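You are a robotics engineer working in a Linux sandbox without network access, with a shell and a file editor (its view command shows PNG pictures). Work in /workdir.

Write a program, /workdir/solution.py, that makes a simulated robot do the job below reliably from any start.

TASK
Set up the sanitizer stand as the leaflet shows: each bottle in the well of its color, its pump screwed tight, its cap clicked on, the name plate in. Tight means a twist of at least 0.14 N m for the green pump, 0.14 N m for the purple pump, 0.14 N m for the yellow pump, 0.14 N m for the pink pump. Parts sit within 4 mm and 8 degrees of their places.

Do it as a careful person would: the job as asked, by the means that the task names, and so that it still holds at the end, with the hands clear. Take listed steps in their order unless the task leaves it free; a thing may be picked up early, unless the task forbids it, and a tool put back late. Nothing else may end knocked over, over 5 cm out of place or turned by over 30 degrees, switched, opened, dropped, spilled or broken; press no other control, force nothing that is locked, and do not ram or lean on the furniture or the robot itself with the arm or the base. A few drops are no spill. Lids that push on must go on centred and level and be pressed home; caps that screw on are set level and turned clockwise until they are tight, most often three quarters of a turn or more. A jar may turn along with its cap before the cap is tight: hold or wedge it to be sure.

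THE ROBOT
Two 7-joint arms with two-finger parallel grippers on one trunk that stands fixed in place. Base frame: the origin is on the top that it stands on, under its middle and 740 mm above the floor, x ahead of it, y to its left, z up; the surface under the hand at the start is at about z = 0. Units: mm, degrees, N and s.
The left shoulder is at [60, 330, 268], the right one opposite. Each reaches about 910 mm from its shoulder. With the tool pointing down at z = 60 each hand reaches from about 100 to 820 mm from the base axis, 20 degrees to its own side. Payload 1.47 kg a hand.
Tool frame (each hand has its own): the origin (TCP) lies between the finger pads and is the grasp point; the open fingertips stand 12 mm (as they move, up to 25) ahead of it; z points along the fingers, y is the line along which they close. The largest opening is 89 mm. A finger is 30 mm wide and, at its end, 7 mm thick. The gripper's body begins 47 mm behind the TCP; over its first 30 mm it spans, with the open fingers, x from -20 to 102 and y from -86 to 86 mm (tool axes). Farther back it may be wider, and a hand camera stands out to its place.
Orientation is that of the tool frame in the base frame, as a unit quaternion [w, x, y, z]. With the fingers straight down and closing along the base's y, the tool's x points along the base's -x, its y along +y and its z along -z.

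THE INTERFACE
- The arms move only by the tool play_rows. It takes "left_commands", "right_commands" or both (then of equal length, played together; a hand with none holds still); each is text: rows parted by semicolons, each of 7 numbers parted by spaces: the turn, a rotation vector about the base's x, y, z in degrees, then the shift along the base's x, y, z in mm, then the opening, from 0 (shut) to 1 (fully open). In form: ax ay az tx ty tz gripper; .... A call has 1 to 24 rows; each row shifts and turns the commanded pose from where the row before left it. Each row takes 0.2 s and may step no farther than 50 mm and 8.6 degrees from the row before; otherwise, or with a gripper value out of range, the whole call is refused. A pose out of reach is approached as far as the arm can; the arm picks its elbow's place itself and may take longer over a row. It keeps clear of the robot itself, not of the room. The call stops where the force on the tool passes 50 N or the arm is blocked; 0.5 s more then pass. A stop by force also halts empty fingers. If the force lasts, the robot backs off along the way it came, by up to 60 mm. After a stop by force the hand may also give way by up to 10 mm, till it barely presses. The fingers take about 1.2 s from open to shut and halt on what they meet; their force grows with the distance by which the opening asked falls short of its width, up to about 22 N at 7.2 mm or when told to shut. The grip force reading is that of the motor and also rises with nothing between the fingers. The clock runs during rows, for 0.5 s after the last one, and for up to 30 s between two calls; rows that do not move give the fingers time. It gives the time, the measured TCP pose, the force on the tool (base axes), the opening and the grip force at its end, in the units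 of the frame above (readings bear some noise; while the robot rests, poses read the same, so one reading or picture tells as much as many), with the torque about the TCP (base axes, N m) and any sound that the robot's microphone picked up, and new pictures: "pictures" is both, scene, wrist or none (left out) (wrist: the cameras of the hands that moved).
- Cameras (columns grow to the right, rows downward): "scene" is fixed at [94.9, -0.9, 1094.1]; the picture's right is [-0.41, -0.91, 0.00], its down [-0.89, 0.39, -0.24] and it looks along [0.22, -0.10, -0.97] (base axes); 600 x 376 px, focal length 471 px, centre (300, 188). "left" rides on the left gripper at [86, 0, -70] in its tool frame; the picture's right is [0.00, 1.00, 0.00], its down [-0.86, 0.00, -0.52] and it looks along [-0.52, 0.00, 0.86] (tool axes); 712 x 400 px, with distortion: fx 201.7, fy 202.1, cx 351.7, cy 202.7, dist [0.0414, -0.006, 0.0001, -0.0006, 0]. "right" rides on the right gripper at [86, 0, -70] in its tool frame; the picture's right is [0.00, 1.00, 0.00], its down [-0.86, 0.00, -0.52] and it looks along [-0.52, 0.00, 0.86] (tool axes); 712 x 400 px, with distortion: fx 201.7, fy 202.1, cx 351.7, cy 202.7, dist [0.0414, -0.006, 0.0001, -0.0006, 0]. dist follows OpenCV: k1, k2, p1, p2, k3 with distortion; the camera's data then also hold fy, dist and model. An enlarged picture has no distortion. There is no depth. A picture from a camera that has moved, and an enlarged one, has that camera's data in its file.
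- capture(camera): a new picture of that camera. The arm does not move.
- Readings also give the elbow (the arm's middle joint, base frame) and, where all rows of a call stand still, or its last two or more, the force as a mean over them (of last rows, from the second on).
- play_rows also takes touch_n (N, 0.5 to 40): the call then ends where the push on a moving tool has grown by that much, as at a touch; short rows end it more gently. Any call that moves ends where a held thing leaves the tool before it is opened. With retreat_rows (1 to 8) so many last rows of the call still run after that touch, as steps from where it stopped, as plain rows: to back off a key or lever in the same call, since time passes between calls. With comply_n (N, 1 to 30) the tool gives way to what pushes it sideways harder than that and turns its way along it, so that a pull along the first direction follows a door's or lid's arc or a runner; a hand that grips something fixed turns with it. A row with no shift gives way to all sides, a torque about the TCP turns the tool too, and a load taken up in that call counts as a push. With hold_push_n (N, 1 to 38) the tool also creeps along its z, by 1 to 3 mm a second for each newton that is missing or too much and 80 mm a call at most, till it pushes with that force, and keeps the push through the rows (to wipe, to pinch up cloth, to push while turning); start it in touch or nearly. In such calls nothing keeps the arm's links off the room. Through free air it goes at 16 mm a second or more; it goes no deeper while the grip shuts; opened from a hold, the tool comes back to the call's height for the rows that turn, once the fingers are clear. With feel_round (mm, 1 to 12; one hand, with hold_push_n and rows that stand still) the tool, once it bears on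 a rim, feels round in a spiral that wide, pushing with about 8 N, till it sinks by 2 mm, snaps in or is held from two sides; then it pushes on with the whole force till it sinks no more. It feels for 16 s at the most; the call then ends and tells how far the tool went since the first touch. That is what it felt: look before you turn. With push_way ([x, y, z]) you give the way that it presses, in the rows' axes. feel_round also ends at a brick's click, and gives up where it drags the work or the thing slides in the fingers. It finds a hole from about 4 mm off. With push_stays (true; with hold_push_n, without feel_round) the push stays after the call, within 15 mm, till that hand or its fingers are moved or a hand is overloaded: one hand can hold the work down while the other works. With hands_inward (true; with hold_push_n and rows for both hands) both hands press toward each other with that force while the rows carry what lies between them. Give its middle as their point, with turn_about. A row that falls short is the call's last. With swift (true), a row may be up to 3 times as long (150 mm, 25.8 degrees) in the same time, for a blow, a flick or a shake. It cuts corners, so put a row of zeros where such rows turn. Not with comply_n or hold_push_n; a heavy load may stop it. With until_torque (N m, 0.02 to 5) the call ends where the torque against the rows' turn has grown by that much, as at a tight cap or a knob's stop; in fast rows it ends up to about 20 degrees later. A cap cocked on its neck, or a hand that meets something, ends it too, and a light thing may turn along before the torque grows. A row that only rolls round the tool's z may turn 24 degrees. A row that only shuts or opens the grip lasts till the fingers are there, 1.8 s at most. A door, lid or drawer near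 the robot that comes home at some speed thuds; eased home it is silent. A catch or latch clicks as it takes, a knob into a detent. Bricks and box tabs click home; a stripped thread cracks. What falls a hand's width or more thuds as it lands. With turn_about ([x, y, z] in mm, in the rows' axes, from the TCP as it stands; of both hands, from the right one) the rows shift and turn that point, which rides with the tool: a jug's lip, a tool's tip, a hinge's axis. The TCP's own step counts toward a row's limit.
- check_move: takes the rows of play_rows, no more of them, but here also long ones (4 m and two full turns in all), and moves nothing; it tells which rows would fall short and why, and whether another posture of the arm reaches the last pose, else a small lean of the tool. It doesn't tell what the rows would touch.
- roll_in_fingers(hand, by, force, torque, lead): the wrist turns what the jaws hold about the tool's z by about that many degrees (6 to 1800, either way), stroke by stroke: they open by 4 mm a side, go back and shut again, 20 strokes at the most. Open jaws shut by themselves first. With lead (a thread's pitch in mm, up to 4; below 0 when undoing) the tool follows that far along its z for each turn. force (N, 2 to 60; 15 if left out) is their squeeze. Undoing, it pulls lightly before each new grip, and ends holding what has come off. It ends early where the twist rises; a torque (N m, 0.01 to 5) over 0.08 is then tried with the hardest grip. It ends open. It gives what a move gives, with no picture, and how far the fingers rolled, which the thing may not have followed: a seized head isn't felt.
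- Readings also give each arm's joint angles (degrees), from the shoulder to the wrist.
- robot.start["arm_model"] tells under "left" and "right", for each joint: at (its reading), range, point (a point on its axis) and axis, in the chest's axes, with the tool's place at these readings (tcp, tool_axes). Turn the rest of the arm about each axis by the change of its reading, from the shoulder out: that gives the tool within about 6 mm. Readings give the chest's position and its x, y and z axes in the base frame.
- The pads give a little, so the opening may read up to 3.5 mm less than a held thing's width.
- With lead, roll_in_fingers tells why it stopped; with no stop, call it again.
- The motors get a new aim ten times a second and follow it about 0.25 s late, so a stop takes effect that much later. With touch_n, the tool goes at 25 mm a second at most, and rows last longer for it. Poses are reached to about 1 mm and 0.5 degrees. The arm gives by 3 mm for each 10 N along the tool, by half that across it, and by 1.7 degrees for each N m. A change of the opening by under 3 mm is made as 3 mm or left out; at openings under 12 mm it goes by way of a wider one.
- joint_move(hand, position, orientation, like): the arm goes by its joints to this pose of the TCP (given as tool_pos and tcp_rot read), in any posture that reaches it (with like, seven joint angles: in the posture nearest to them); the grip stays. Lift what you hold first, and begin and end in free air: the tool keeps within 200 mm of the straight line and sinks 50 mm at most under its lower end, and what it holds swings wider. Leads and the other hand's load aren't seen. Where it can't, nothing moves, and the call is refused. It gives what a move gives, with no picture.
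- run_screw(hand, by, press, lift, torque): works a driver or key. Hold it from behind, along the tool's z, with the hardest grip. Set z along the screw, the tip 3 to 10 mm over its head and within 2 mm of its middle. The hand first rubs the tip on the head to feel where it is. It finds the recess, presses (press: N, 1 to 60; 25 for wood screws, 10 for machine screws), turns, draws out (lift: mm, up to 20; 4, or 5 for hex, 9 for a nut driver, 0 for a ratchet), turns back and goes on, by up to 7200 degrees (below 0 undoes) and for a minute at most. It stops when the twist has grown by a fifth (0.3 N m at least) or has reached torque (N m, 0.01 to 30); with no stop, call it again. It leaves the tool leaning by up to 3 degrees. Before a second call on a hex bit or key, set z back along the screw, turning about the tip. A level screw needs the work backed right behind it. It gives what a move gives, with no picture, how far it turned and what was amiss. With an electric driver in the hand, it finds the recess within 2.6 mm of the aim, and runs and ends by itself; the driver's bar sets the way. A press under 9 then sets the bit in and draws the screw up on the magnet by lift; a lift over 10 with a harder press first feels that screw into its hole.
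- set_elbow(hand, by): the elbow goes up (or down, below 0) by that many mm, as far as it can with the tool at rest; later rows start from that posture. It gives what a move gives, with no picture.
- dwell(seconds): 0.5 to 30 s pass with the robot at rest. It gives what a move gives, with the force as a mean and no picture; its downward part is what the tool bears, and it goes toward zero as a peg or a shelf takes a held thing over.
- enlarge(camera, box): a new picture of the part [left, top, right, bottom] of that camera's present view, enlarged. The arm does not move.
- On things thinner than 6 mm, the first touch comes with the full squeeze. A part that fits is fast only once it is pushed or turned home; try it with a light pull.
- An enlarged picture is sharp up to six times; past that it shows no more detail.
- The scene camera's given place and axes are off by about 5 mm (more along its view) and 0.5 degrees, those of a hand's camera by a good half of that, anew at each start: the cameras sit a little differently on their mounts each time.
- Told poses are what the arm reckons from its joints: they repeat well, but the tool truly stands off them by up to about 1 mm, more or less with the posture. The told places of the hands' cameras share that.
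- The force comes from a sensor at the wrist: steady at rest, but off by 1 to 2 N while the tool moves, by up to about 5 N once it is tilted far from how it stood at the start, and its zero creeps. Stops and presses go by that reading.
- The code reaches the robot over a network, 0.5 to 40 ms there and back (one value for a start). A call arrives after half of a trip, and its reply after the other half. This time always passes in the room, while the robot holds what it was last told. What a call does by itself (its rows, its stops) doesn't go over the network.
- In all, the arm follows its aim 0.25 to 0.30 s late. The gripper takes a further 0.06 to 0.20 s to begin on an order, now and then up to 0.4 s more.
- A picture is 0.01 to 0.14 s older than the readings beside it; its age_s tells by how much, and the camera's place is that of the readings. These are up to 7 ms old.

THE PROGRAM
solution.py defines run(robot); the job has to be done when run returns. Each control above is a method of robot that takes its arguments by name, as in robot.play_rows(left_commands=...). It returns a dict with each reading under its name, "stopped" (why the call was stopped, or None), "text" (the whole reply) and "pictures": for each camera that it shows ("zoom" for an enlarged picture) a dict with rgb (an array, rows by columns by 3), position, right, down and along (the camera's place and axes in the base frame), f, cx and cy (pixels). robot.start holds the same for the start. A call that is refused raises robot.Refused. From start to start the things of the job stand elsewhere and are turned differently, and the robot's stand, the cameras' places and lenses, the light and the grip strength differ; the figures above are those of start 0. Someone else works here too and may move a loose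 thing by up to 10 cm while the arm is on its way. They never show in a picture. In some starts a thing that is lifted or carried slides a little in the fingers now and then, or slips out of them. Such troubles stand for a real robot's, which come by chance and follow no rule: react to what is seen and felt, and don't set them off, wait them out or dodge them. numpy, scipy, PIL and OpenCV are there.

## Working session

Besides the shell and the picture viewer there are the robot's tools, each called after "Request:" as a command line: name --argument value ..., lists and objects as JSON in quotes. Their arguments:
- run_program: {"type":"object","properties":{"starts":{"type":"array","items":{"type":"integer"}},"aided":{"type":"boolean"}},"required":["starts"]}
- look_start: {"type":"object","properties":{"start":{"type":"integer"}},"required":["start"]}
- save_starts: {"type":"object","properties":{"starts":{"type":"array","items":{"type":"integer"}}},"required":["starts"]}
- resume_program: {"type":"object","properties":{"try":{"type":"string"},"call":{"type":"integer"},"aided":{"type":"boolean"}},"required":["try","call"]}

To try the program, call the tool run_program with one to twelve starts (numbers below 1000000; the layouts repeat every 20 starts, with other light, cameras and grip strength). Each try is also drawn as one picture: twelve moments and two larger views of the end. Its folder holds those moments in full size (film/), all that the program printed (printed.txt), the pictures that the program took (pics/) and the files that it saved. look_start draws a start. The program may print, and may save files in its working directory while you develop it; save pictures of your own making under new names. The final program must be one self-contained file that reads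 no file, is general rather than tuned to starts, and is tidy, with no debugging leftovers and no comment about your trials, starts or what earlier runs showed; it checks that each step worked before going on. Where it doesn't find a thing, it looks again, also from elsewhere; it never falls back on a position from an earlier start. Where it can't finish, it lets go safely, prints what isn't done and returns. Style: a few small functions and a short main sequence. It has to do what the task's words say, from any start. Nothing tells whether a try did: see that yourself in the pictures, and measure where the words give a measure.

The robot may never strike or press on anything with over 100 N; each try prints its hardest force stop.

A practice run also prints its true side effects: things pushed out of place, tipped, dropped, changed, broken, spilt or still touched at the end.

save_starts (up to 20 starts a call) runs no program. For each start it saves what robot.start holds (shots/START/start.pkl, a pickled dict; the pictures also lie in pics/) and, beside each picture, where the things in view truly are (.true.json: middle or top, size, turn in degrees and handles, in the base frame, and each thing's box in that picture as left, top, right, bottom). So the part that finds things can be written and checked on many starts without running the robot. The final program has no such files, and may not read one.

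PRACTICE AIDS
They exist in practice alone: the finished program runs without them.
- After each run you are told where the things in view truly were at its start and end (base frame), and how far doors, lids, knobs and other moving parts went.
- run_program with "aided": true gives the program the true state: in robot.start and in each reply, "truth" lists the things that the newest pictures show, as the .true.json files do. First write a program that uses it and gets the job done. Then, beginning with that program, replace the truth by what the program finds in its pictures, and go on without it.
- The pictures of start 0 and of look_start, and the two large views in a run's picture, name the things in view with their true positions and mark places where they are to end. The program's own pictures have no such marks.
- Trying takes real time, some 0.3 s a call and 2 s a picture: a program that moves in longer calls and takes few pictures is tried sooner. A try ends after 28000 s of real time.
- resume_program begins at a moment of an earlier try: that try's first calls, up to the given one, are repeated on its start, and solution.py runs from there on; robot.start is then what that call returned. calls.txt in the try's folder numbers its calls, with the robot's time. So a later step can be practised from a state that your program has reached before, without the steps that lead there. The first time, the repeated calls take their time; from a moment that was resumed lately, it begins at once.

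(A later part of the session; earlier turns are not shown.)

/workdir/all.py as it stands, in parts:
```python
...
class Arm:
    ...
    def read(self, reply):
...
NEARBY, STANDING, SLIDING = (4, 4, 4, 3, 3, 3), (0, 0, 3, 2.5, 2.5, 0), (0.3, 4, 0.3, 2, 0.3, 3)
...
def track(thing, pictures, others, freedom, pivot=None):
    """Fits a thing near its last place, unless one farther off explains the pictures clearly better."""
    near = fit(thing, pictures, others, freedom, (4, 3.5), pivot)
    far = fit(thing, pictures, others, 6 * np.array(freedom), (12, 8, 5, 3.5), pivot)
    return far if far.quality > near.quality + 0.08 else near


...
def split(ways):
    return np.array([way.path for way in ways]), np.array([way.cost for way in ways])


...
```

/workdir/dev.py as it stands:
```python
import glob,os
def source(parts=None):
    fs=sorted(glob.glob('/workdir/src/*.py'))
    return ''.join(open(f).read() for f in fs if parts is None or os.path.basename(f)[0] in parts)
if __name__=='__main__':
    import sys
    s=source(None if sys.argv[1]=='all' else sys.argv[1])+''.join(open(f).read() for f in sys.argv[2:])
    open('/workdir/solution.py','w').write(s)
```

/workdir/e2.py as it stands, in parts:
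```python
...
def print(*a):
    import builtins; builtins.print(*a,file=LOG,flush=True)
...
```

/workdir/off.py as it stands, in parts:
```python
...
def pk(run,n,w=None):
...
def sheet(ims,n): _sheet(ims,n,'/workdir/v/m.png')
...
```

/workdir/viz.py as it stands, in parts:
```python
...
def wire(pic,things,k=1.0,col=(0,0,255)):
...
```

Request:
run_program --starts '[9]'

```text
start 9: the program ran to its end; ended at 737 s after 334 calls; force stops 32, the hardest at 69 N; side effects: sp pump3 is still touched; picture: runs/024_start9/film.png
truly, at the start (base frame, mm): sanitizer stand middle [332.0, -192.0, 21.0], turned -96.0 degrees; aloe bottle middle [155.0, -96.0, 53.0], turned 95.0 degrees; lavender bottle middle [294.0, 87.0, 57.0], turned 99.0 degrees; lemon bottle middle [454.0, 104.0, 57.0], turned -115.0 degrees; rose bottle middle [447.0, -209.0, 53.0], turned 86.0 degrees; name plate middle [253.0, 100.0, 26.0], turned -90.0 degrees; green pump middle [343.0, -715.0, 16.0], turned -106.0 degrees; green dust cap middle [142.0, -406.0, 18.0], turned 39.0 degrees; purple pump middle [185.0, -615.0, 18.0], turned 62.0 degrees; purple dust cap middle [449.0, -494.0, 22.0], turned 59.0 degrees; yellow pump middle [356.0, -454.0, 18.0], turned -66.0 degrees; yellow dust cap middle [226.0, -345.0, 18.0], turned 159.0 degrees; pink pump middle [491.0, -585.0, 18.0], turned -114.0 degrees; pink dust cap middle [232.0, -131.0, 18.0], turned 173.0 degrees; parts tray middle [363.0, 100.0, 8.0], turned -90.0 degrees; sanitizer leaflet middle [633.0, -205.0, 133.0], turned -90.0 degrees
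truly, at the end (base frame, mm): sanitizer stand middle [331.0, -195.0, 21.0], turned -96.0 degrees; aloe bottle middle [352.0, -100.0, 69.0], turned 84.0 degrees; lavender bottle middle [346.0, -164.0, 69.0], turned 171.0 degrees; lemon bottle middle [339.0, -228.0, 69.0], turned 171.0 degrees; rose bottle middle [333.0, -291.0, 69.0], turned 84.0 degrees; name plate middle [253.0, 100.0, 26.0], turned -90.0 degrees; green pump middle [343.0, -715.0, 16.0], turned -106.0 degrees; purple pump middle [346.0, -164.0, 94.0], turned -168.0 degrees; purple dust cap middle [449.0, -494.0, 22.0], turned 59.0 degrees; yellow pump middle [339.0, -228.0, 94.0], turned -90.0 degrees; yellow dust cap middle [226.0, -345.0, 18.0], turned 159.0 degrees; pink pump middle [220.0, -583.0, 348.0], turned 3.0 degrees; pink dust cap middle [232.0, -131.0, 18.0], turned 173.0 degrees; parts tray middle [346.0, -530.0, 44.0], turned -91.0 degrees
the readings are from after the stop); the commanded pose is now the measured one.
Setback: stopped in row 21 (right hand): the force on the tool passed its limit at 56 N (the readings are from after the stop); the commanded pose is now the measured one.
Setback: stopped in row 20 (right hand): the force on the tool passed its limit at 61 N (the readings are from after the stop); the commanded pose is now the measured one.
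Setback: stopped in row 20 (right hand): the force on the tool passed its limit at 55 N (the readings are from after the stop); the commanded pose is now the measured one.
Setback: stopped in row 20 (right hand): the force on the tool passed its limit at 50 N (the readings are from after the stop); the commanded pose is now the measured one.
Setback: stopped in row 20 (right hand): the force on the tool passed its limit at 50 N (the readings are from after the stop); the commanded pose is now the measured one.
Setback: stopped in row 20 (right hand): the force on the tool passed its limit at 58 N (the readings are from after the stop); the commanded pose is now the measured one.
Setback: stopped in row 20 (right hand): the force on the tool passed its limit at 57 N (the readings are from after the stop); the commanded pose is now the measured one.
Setback: stopped in row 20 (right hand): the force on the tool passed its limit at 50 N (the readings are from after the stop); the commanded pose is now the measured one.
Setback: stopped in row 20 (right hand): the force on the tool passed its limit at 50 N (the readings are from after the stop); the commanded pose is now the measured one.
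Setback: stopped in row 20 (right hand): the force on the tool passed its limit at 59 N (the readings are from after the stop); the commanded pose is now the measured one.
Setback: stopped in row 20 (right hand): the force on the tool passed its limit at 57 N (the readings are from after the stop); the commanded pose is now the measured one.
Setback: stopped in row 20 (right hand): the force on the tool passed its limit at 56 N (the readings are from after the stop); the commanded pose is now the measured one.
Setback: stopped in row 20 (right hand): the force on the tool passed its limit at 56 N (the readings are from after the stop); the commanded pose is now the measured one.
Not done: [('bottle', 'green'), ('pump', 'green'), ('pump', 'purple'), ('pump', 'pink'), ('cap', 'green'), ('cap', 'purple'), ('cap', 'yellow'), ('cap', 'pink'), ('plate', 'teal')]
```

```bash
cd /workdir; W=170 ./L | head -150
```

```text
0 survey [0s sim 0]
34 sharpen [54s sim 45]
42   fit refit green pump q 0.88 n 200 [ 0.8 -0.6  0.1  1.   1.3 -1.2] at [ 366.3 -722.3   16.7]
42   fit refit yellow pump q 0.76 n 183 [ 0.2  0.5  0.8  0.8 -1.1 -1.8] at [ 335.2 -466.2   17.2]
42 advance ('bottle', 'green') [80s sim 85]
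42 take green bottle right cost 5.8 tilt 20 slant 20 [155.4 -93.8 143.3] [155.4 -93.8  73.3] [81s sim 85]
47   fit refit green bottle q 0.90 n 103 [-0.   0.   0.4 -0.6  0.2  0. ] at [155.  -95.5  -0. ]
53 insert right [93s sim 104]
55   fit measure_hold green bottle q 0.71 n 83 [ 0.  -0.5 -0.  -0.4 -0.1  0.1] at [352.9 -98.2  85.5]
56   fit refit stand q 0.93 n 48 [-0.  -0.  -0.1 -0.2  0.  -0. ] at [ 342.8 -193.2    0. ]
58   . r play 5 [353.2 -96.1  90. ] gap 44.0 F [ 0.3 -0.2  1. ] T -0.02 0.09 -0.040 stopped in row 10 (right hand): touch 
62   fit refit green bottle q 0.79 n 81 [-0.1  0.   0.1  0.1  0.5  0.7] at [352.7 -97.2  16.7]
62 advance ('bottle', 'purple') [106s sim 119]
64 take purple bottle left cost 5.3 tilt 20 slant 20 [295.5  87.2 147.3] [295.5  87.2  77.3] [111s sim 126]
69   fit refit purple bottle q 0.67 n 87 [-0.   0.   0.2 -0.5  0.3  0. ] at [293.1  87.2   4. ]
74 insert left [123s sim 146]
77   fit measure_hold purple bottle q 0.80 n 66 [-0.   0.4 -0.   0.7  0.   0.2] at [ 346.2 -162.    86.7]
78   fit refit stand q 0.86 n 85 [-0.   0.   0.1 -0.6  0.4  0. ] at [ 342.2 -192.8    0. ]
82   . l play 5 [ 346.1 -158.9   89.3] gap 44.0 F [0.1 0.1 1.2] T -0.02 0.03 -0.010 stopped in row 10 (left hand): touch 
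86   fit refit purple bottle q 0.88 n 65 [ 0.1  0.2 -0.1  0.5  0.4  0.3] at [ 346.  -160.6   16.3]
86 advance ('bottle', 'yellow') [140s sim 164]
88 take yellow bottle right cost 4.6 tilt 0 slant 0 [453.2 103.9 147.6] [453.2 103.9  77.6] [148s sim 175]
93   fit refit yellow bottle q 0.90 n 98 [0.  0.  0.3 1.  0.4 0. ] at [454.2 104.3   4. ]
98 insert right [161s sim 193]
101   fit measure_hold yellow bottle q 0.83 n 80 [-0.  -0.4 -0.  -0.  -0.1 -0.6] at [ 338.9 -224.1   86.2]
102   fit refit stand q 0.93 n 50 [-0.   0.   0.1  0.8 -0.2  0. ] at [ 343.1 -193.     0. ]
106   . r play 5 [ 340.2 -225.8   90. ] gap 44.0 F [-0.2 -0.2  1.1] T -0.04 0.06 0.000 stopped in row 10 (right hand): touch 
110   fit refit yellow bottle q 0.75 n 77 [ 0.   0.  -0.   0.3  0.   1.2] at [ 340.2 -224.9   17.2]
110 advance ('bottle', 'pink') [179s sim 210]
110 take pink bottle right cost 5.6 tilt 0 slant 0 [ 447.3 -208.9  143.6] [ 447.3 -208.9   73.6] [180s sim 210]
114   fit refit pink bottle q 0.91 n 97 [ 0.  -0.  -0.3  0.5 -0.2  0. ] at [ 447.9 -209.1    0. ]
120 insert right [195s sim 226]
122   fit measure_hold pink bottle q 0.86 n 78 [-0.  -0.2 -0.  -0.2 -0.1 -1.5] at [ 333.5 -288.5   87. ]
123   fit refit stand q 0.89 n 25 [-0.   0.   0.2 -0.2 -0.1  0. ] at [ 342.8 -193.2    0. ]
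127   . r play 5 [ 334.3 -288.9   89.2] gap 44.0 F [0.4 0.1 0.5] T -0.01 0.04 0.010 stopped in row 10 (right hand): touch 
131   fit refit pink bottle q 0.72 n 77 [-0.1  0.1  0.2  0.7  0.3  0.8] at [ 334.3 -288.4   16.8]
131 advance ('pump', 'green') [214s sim 243]
132 advance ('pump', 'purple') [224s sim 252]
133 take purple pump right cost 14.0 tilt 60 slant 28 [ 214.6 -630.7  108.2] [ 214.6 -630.7   38.2] [229s sim 256]
137   fit refit purple pump q 0.90 n 87 [-0.2 -0.3  0.   0.   0.8 -1.1] at [ 206.4 -625.5   19.6]
142 insert right [240s sim 272]
145   fit measure_hold purple pump q 0.62 n 33 [ 0.   1.4  0.  -0.   0.   0.7] at [ 345.2 -160.   241. ]
146   fit refit purple bottle q 0.73 n 11 [ 0.   0.   0.1  2.8 -0.  -0. ] at [ 348.2 -161.    16. ]
151   . r play 5 [ 351.2 -178.   136.2] gap 32.0 F [-1.1 -1.3  0.9] T 0.18 -0.02 -0.110 stopped in row 7 (right hand): touch 
155   fit refit purple pump q 0.80 n 42 [-6.2  1.3  0.2 -0.6 -3.1 -1. ] at [ 347.7 -164.1  125. ]
155 screw purple pump [260s sim 293]
158   fit refit purple bottle q 0.60 n 33 [ 0.  -0.   0.1 -0.7 -0.8  0. ] at [ 347.5 -161.8   16. ]
161   . r play 3 0.07 [ 348.1 -161.9  136.4] gap 31.2 F [-0.6  0.3  1.1] T 0.01 0.16 0.030  
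166   . r play 3 0.07 [ 347.3 -161.2  136.7] gap 31.2 F [-1.4  1.4  3.4] T 0.05 0.20 0.030  
171   . r play 3 0.07 [ 347.1 -161.6  136.7] gap 31.2 F [0.7 1.1 0.5] T -0.05 0.03 0.040  
176   . r play 3 0.07 [ 347.4 -161.7  136.3] gap 31.2 F [-0.7  1.6  2.7] T 0.09 0.11 0.020  
181   . r play 3 0.07 [ 348.  -161.8  136.9] gap 31.2 F [-0.5  1.4  3. ] T 0.02 0.13 0.020  
186   . r play 3 0.07 [ 346.7 -161.1  135.8] gap 31.2 F [ 0.4 -0.2  0.7] T -0.01 0.05 -0.130 stopped in row 9 (right hand): the torque grew by the amount asked 
188   . r play 0.22 [ 346.7 -161.1  135.8] gap 31.2 F [0.5 0.  0.3] T -0.01 0.10 0.010 stopped in row 10 (right hand): the torque grew by the amount asked 
191   fit refit purple pump q 0.67 n 45 [-0.1 -0.1  0.  -0.4  1.1  0.1] at [ 347.1 -160.7  117.1]
191 advance ('pump', 'yellow') [328s sim 363]
191 take yellow pump right cost 15.4 tilt 45 slant 41 [ 242.  -509.8  172.2] [ 323.5 -471.7   32.2] [331s sim 363]
198   fit refit yellow pump q 0.87 n 89 [ 0.1 -0.3 -0.7  0.2  2.1  0.6] at [ 335.4 -464.1   17.7]
205 insert right [348s sim 392]
208   fit measure_hold yellow pump q 0.91 n 55 [ 0.4 -1.4 -0.4 -1.3 -0.4 -0.2] at [ 338.7 -224.6  243.2]
209   fit refit yellow bottle q 0.89 n 48 [-0.   0.   0.2  0.2  0.4 -0. ] at [ 340.  -224.5   16. ]
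213   . r play 5 [ 354.1 -226.2  139.5] gap 32.0 F [-0.7 -1.   1.9] T 0.10 -0.09 -0.130 stopped in row 6 (right hand): touch 
217   fit refit yellow pump q 0.88 n 52 [ 0.1 -0.2 -0.   0.4 -0.8 -0.7] at [ 340.4 -225.3  125.3]
217 screw yellow pump [366s sim 411]
221   fit refit yellow bottle q 0.52 n 32 [ 0.   0.  -0.3  0.7 -1.   0. ] at [ 340.7 -225.5   16. ]
224   . r play 3 0.07 [ 341.  -225.7  134.9] gap 31.6 F [-0.6  1.   3.6] T 0.01 0.14 0.030  
229   . r play 3 0.07 [ 341.  -225.3  135.8] gap 31.6 F [0.3 0.3 0.7] T 0.03 0.05 0.020  
234   . r play 3 0.07 [ 340.5 -225.3  136.4] gap 31.6 F [0.5 0.5 0.4] T 0.01 0.07 0.010  
239   . r play 3 0.07 [ 340.5 -225.   136.8] gap 31.6 F [0.7 0.6 0.7] T 0.00 0.05 0.020  
244   . r play 3 0.07 [ 340.5 -225.6  136.9] gap 31.6 F [0.  0.2 3.4] T 0.00 0.13 0.010  
249   . r play 3 0.07 [ 340.4 -225.2  135.4] gap 31.6 F [0.8 0.  0.7] T 0.00 0.10 -0.110 stopped in row 9 (right hand): the torque grew by the amount asked 
251   . r play 0.22 [ 340.6 -225.   135.3] gap 31.6 F [0.6 0.  0.1] T 0.02 0.10 0.080 stopped in row 17 (right hand): the torque grew by the amount asked 
254   fit refit yellow pump q 0.63 n 44 [ 0.1 -0.  -0.   0.   1.   0.2] at [ 340.8 -224.5  117.2]
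254 advance ('pump', 'pink') [437s sim 484]
254 take pink pump right cost 12.3 tilt 75 slant 12 [ 467.3 -573.9  104.6] [ 467.3 -573.9   34.6] [438s sim 484]
258   fit refit pink pump q 0.89 n 91 [ 0.2  0.4  0.1 -0.2 -0.1  0. ] at [ 470.2 -575.3   19.1]
263 insert right [448s sim 499]
266   fit measure_hold pink pump q 0.76 n 69 [ 0.3  0.4 -1.2 -0.2 -1.1 -0.5] at [ 335.1 -289.1  241.8]
267   fit refit pink bottle q 0.00 n 0 [0. 0. 0. 0. 0. 0.] at [ 333.6 -288.7   16. ]
267 review [456s sim 507]
279   SETBACK insert the stand has been moved
279 advance ('pump', 'pink') [486s sim 533]
279 insert right [486s sim 533]
279   SETBACK insert the right arm has no free way
279 advance ('pump', 'pink') [486s sim 533]
279 put_aside right [486s sim 533]
281   . r play [386.5 -66.3 130.4] gap 31.6 F [ 0.8 -0.3 -1.2] T 0.03 0.10 -0.030 stops so far: 1, the hardest at 56 N | stopped in row 1 (right hand): the force on the t
281   SETBACK put_aside stopped in row 1 (right hand): the force on the tool passed its limit at 56 N (the readings are from after the stop); the commanded pose is now th
281 advance ('pump', 'pink') [493s sim 542]
281 insert right [493s sim 542]
281   SETBACK insert the right arm has no free way
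281 advance ('pump', 'pink') [493s sim 542]
281 insert right [493s sim 542]
281   SETBACK insert the right arm has no free way
281 advance ('pump', 'pink') [493s sim 542]
281 put_aside right [493s sim 542]
282   . r play [386.9 -67.3 131.1] gap 31.6 F [ 0.6  0.6 -0.9] T -0.08 0.08 -0.030 stops so far: 2, the hardest at 56 N | stopped in row 19 (right hand): the force on the
282   SETBACK put_aside stopped in row 19 (right hand): the force on the tool passed its limit at 55 N (the readings are from after the stop); the commanded pose is now t
282 advance ('pump', 'pink') [498s sim 546]
282 insert right [498s sim 546]
282   SETBACK insert the right arm has no free way
282 advance ('pump', 'pink') [498s sim 546]
282 insert right [498s sim 546]
282   SETBACK insert the right arm has no free way
282 advance ('bottle', 'green') [498s sim 546]
282 put_aside right [498s sim 546]
283   . r play [380.7 -68.8 128.2] gap 31.6 F [1.3 0.6 2. ] T -0.05 0.16 -0.030 stops so far: 3, the hardest at 56 N | stopped in row 19 (right hand): the force on the to
283   SETBACK put_aside stopped in row 19 (right hand): the force on the tool passed its limit at 50 N (the readings are from after the stop); the commanded pose is now t
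283 advance ('pump', 'purple') [503s sim 551]
283 put_aside right [503s sim 551]
284   . r play [383.1 -71.7 139.3] gap 31.6 F [ 1.1 -0.4  4.5] T -0.07 0.26 -0.040 stops so far: 4, the hardest at 56 N | stopped in row 19 (right hand): the force on the
284   SETBACK put_aside stopped in row 19 (right hand): the force on the tool passed its limit at 50 N (the readings are from after the stop); the commanded pose is now t
284 advance ('bottle', 'green') [508s sim 556]
284 put_aside right [508s sim 556]
285   . r play [381.9 -70.8 128.7] gap 31.6 F [1.1 0.8 3.6] T 0.00 0.13 -0.030 stops so far: 5, the hardest at 56 N | stopped in row 20 (right hand): the force on the too
285   SETBACK put_aside stopped in row 20 (right hand): the force on the tool passed its limit at 50 N (the readings are from after the stop); the commanded pose is now t
285 advance ('pump', 'purple') [512s sim 561]
285 put_aside right [512s sim 561]
286   . r play [387.1 -67.1 130.5] gap 31.6 F [0.8 0.2 0. ] T -0.01 0.15 -0.030 stops so far: 6, the hardest at 58 N | stopped in row 19 (right hand): the force on the to
286   SETBACK put_aside stopped in row 19 (right hand): the force on the tool passed its limit at 58 N (the readings are from after the stop); the commanded pose is now t
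286 advance ('bottle', 'green') [517s sim 566]
286 put_aside right [517s sim 566]
287   . r play [386.8 -69.9 136.7] gap 31.6 F [ 0.  -0.4  0.5] T 0.08 0.02 0.000 stops so far: 7, the hardest at 69 N | stopped in row 19 (right hand): the force on the t
287   SETBACK put_aside stopped in row 19 (right hand): the force on the tool passed its limit at 69 N (the readings are from after the stop); the commanded pose is now t
287 advance ('pump', 'purple') [521s sim 570]
287 put_aside right [521s sim 570]
288   . r play [385.5 -70.4 136.4] gap 31.6 F [ 0.9  0.4 -1.4] T -0.06 0.10 -0.050 stops so far: 8, the hardest at 69 N | stopped in row 20 (right hand): the force on the
288   SETBACK put_aside stopped in row 20 (right hand): the force on the tool passed its limit at 67 N (the readings are from after the stop); the commanded pose is now t
288 advance ('bottle', 'green') [525s sim 575]
288 put_aside right [525s sim 575]
289   . r play [386.2 -66.3 130.6] gap 31.6 F [ 0.8  0.  -0.9] T 0.00 0.11 -0.020 stops so far: 9, the hardest at 69 N | stopped in row 20 (right hand): the force on the 
289   SETBACK put_aside stopped in row 20 (right hand): the force on the tool passed its limit at 57 N (the readings are from after the stop); the commanded pose is now t
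289 advance ('pump', 'purple') [530s sim 580]
289 put_aside right [530s sim 580]
290   . r play [386.3 -68.  131.2] gap 31.6 F [ 0.7  0.2 -0.6] T -0.01 0.10 -0.030 stops so far: 10, the hardest at 69 N | stopped in row 19 (right hand): the force on th
290   SETBACK put_aside stopped in row 19 (right hand): the force on the tool passed its limit at 55 N (the readings are from after the stop); the commanded pose is now t
290 advance ('bottle', 'green') [534s sim 585]
290 put_aside right [534s sim 585]
291   . r play [386.8 -66.2 130.7] gap 31.6 F [ 0.7 -0.1 -1.2] T 0.01 0.06 -0.040 stops so far: 11, the hardest at 69 N | stopped in row 19 (right hand): the force on the
291   SETBACK put_aside stopped in row 19 (right hand): the force on the tool passed its limit at 57 N (the readings are from after the stop); the commanded pose is now t
291 advance ('pump', 'purple') [538s sim 590]
291 put_aside right [538s sim 590]
292   . r play [385.5 -66.1 131.2] gap 31.6 F [ 0.8 -0.4 -0.9] T 0.05 0.12 -0.030 stops so far: 12, the hardest at 69 N | stopped in row 19 (right hand): the force on the
292   SETBACK put_aside stopped in row 19 (right hand): the force on the tool passed its limit at 56 N (the readings are from after the stop); the commanded pose is now t
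292 advance ('bottle', 'green') [543s sim 594]
292 put_aside right [543s sim 594]
293   . r play [380.5 -75.6 138.8] gap 31.6 F [ 0.6 -0.3  3.5] T -0.04 0.19 -0.030 stops so far: 13, the hardest at 69 N | stopped in row 19 (right hand): the force on th
293   SETBACK put_aside stopped in row 19 (right hand): the force on the tool passed its limit at 50 N (the readings are from after the stop); the commanded pose is now t
293 advance ('pump', 'purple') [546s sim 599]
293 put_aside right [546s sim 599]
```

View /workdir/runs/024_start9/film.png

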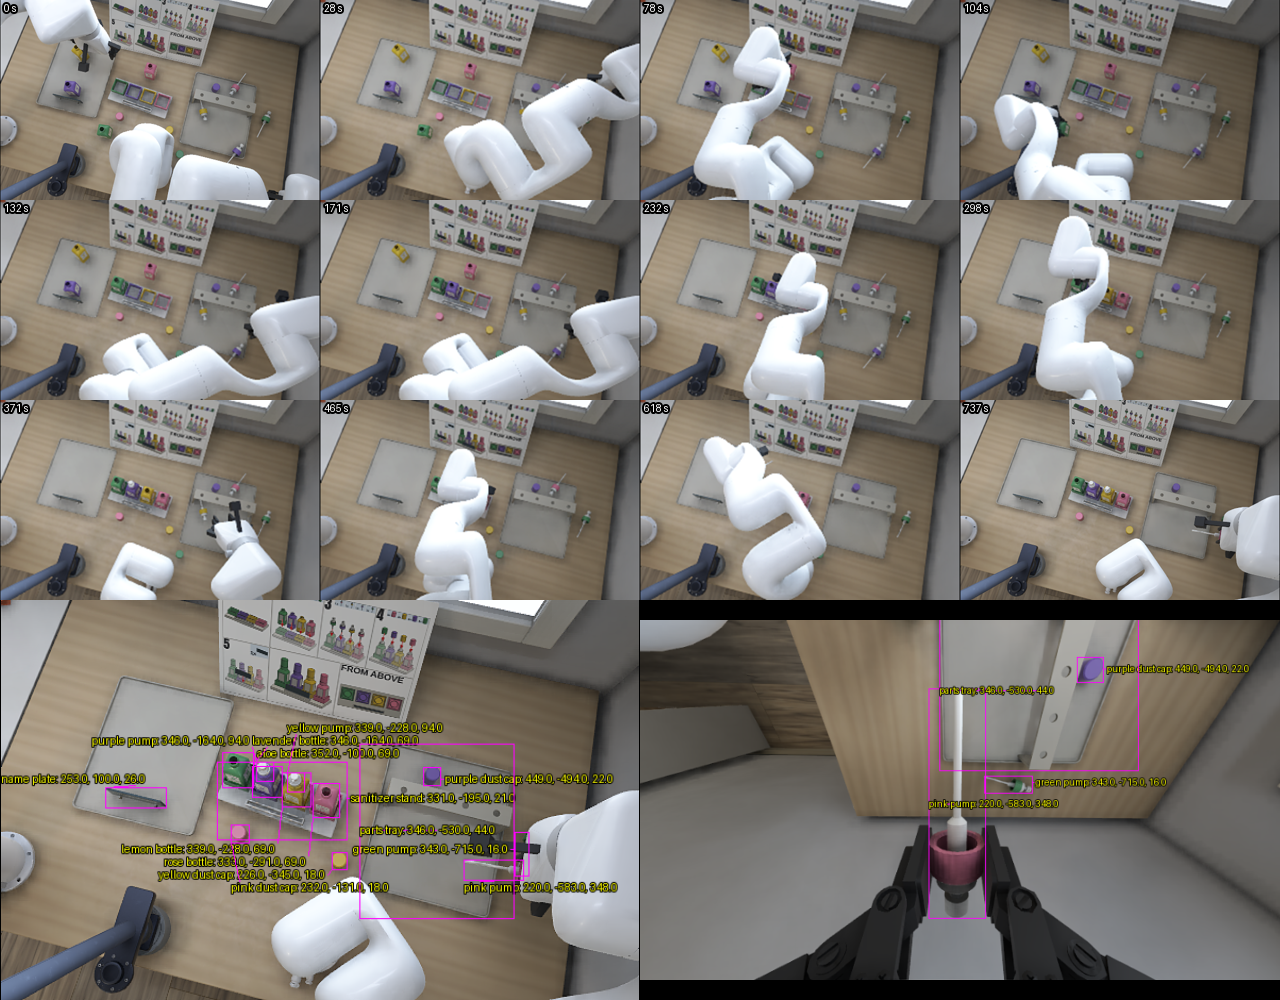

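```bash
cd /workdir && ./F 024 145 146 155 158 191 208 209 217 221 254 266 267 62 123 131; cp v/m.png v/a.png; cat > /tmp/u1.py <<'E'
exec(open('/workdir/off.py').read())
ns=sorted(int(f.split('/p')[-1][:-4]) for f in glob.glob('/workdir/runs/024_start9/p[0-9]*.pkl')); ns=[n for n in ns if 266<=n<=279]; print(ns)
P=[pk('024_start9',n) for n in ns]
sheet([wire(p,[t for t in p.things if t.kind in('bottle','pump','stand')],0.8) for p in P],2)
for t in P[2].things:
    if t.kind in('bottle','pump','stand'): print(t,track(t,P[2:],[x for x in P[2].things if x is not t],STANDING)[1:],[ '%.2f/%d'%track(t,[p],[x for x in P[2].things if x is not t],STANDING)[1:] for p in P[2:]])
E
python3 /tmp/u1.py
```

```text
[266, 267, 270, 271, 274, 275, 278, 279]
stand (np.float64(0.7919344797802857), 566) ['0.75/101', '0.72/102', '0.89/117', '0.78/109', '0.83/73', '0.83/68']
green bottle (np.float64(0.7808965708569725), 566) ['0.82/106', '0.86/106', '0.87/119', '0.92/119', '0.42/56', '0.60/57']
green pump (np.float64(0.5613531164769966), 96) ['0.40/2', '0.00/0', '0.22/48', '0.89/48', '0.00/0', '0.00/0']
purple bottle (np.float64(0.7483843244824787), 343) ['0.82/39', '0.80/39', '0.62/69', '0.76/70', '0.72/63', '0.80/62']
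purple pump (np.float64(0.5884938532794421), 192) ['0.83/44', '0.81/43', '0.41/37', '0.40/30', '0.41/19', '0.31/15']
yellow bottle (np.float64(0.5760859458236144), 398) ['0.53/70', '0.60/70', '0.54/61', '0.79/61', '0.49/69', '0.55/69']
yellow pump (np.float64(0.5735297207729462), 219) ['0.88/40', '0.90/41', '0.52/28', '0.41/15', '0.42/38', '0.24/33']
pink bottle (np.float64(0.643527682231178), 560) ['0.62/106', '0.74/106', '0.34/57', '0.47/57', '0.71/118', '0.72/118']
pink pump (np.float64(0.5807026669270443), 193) ['0.85/71', '0.85/38', '0.25/60', '0.00/0', '0.34/19', '0.00/0']
```

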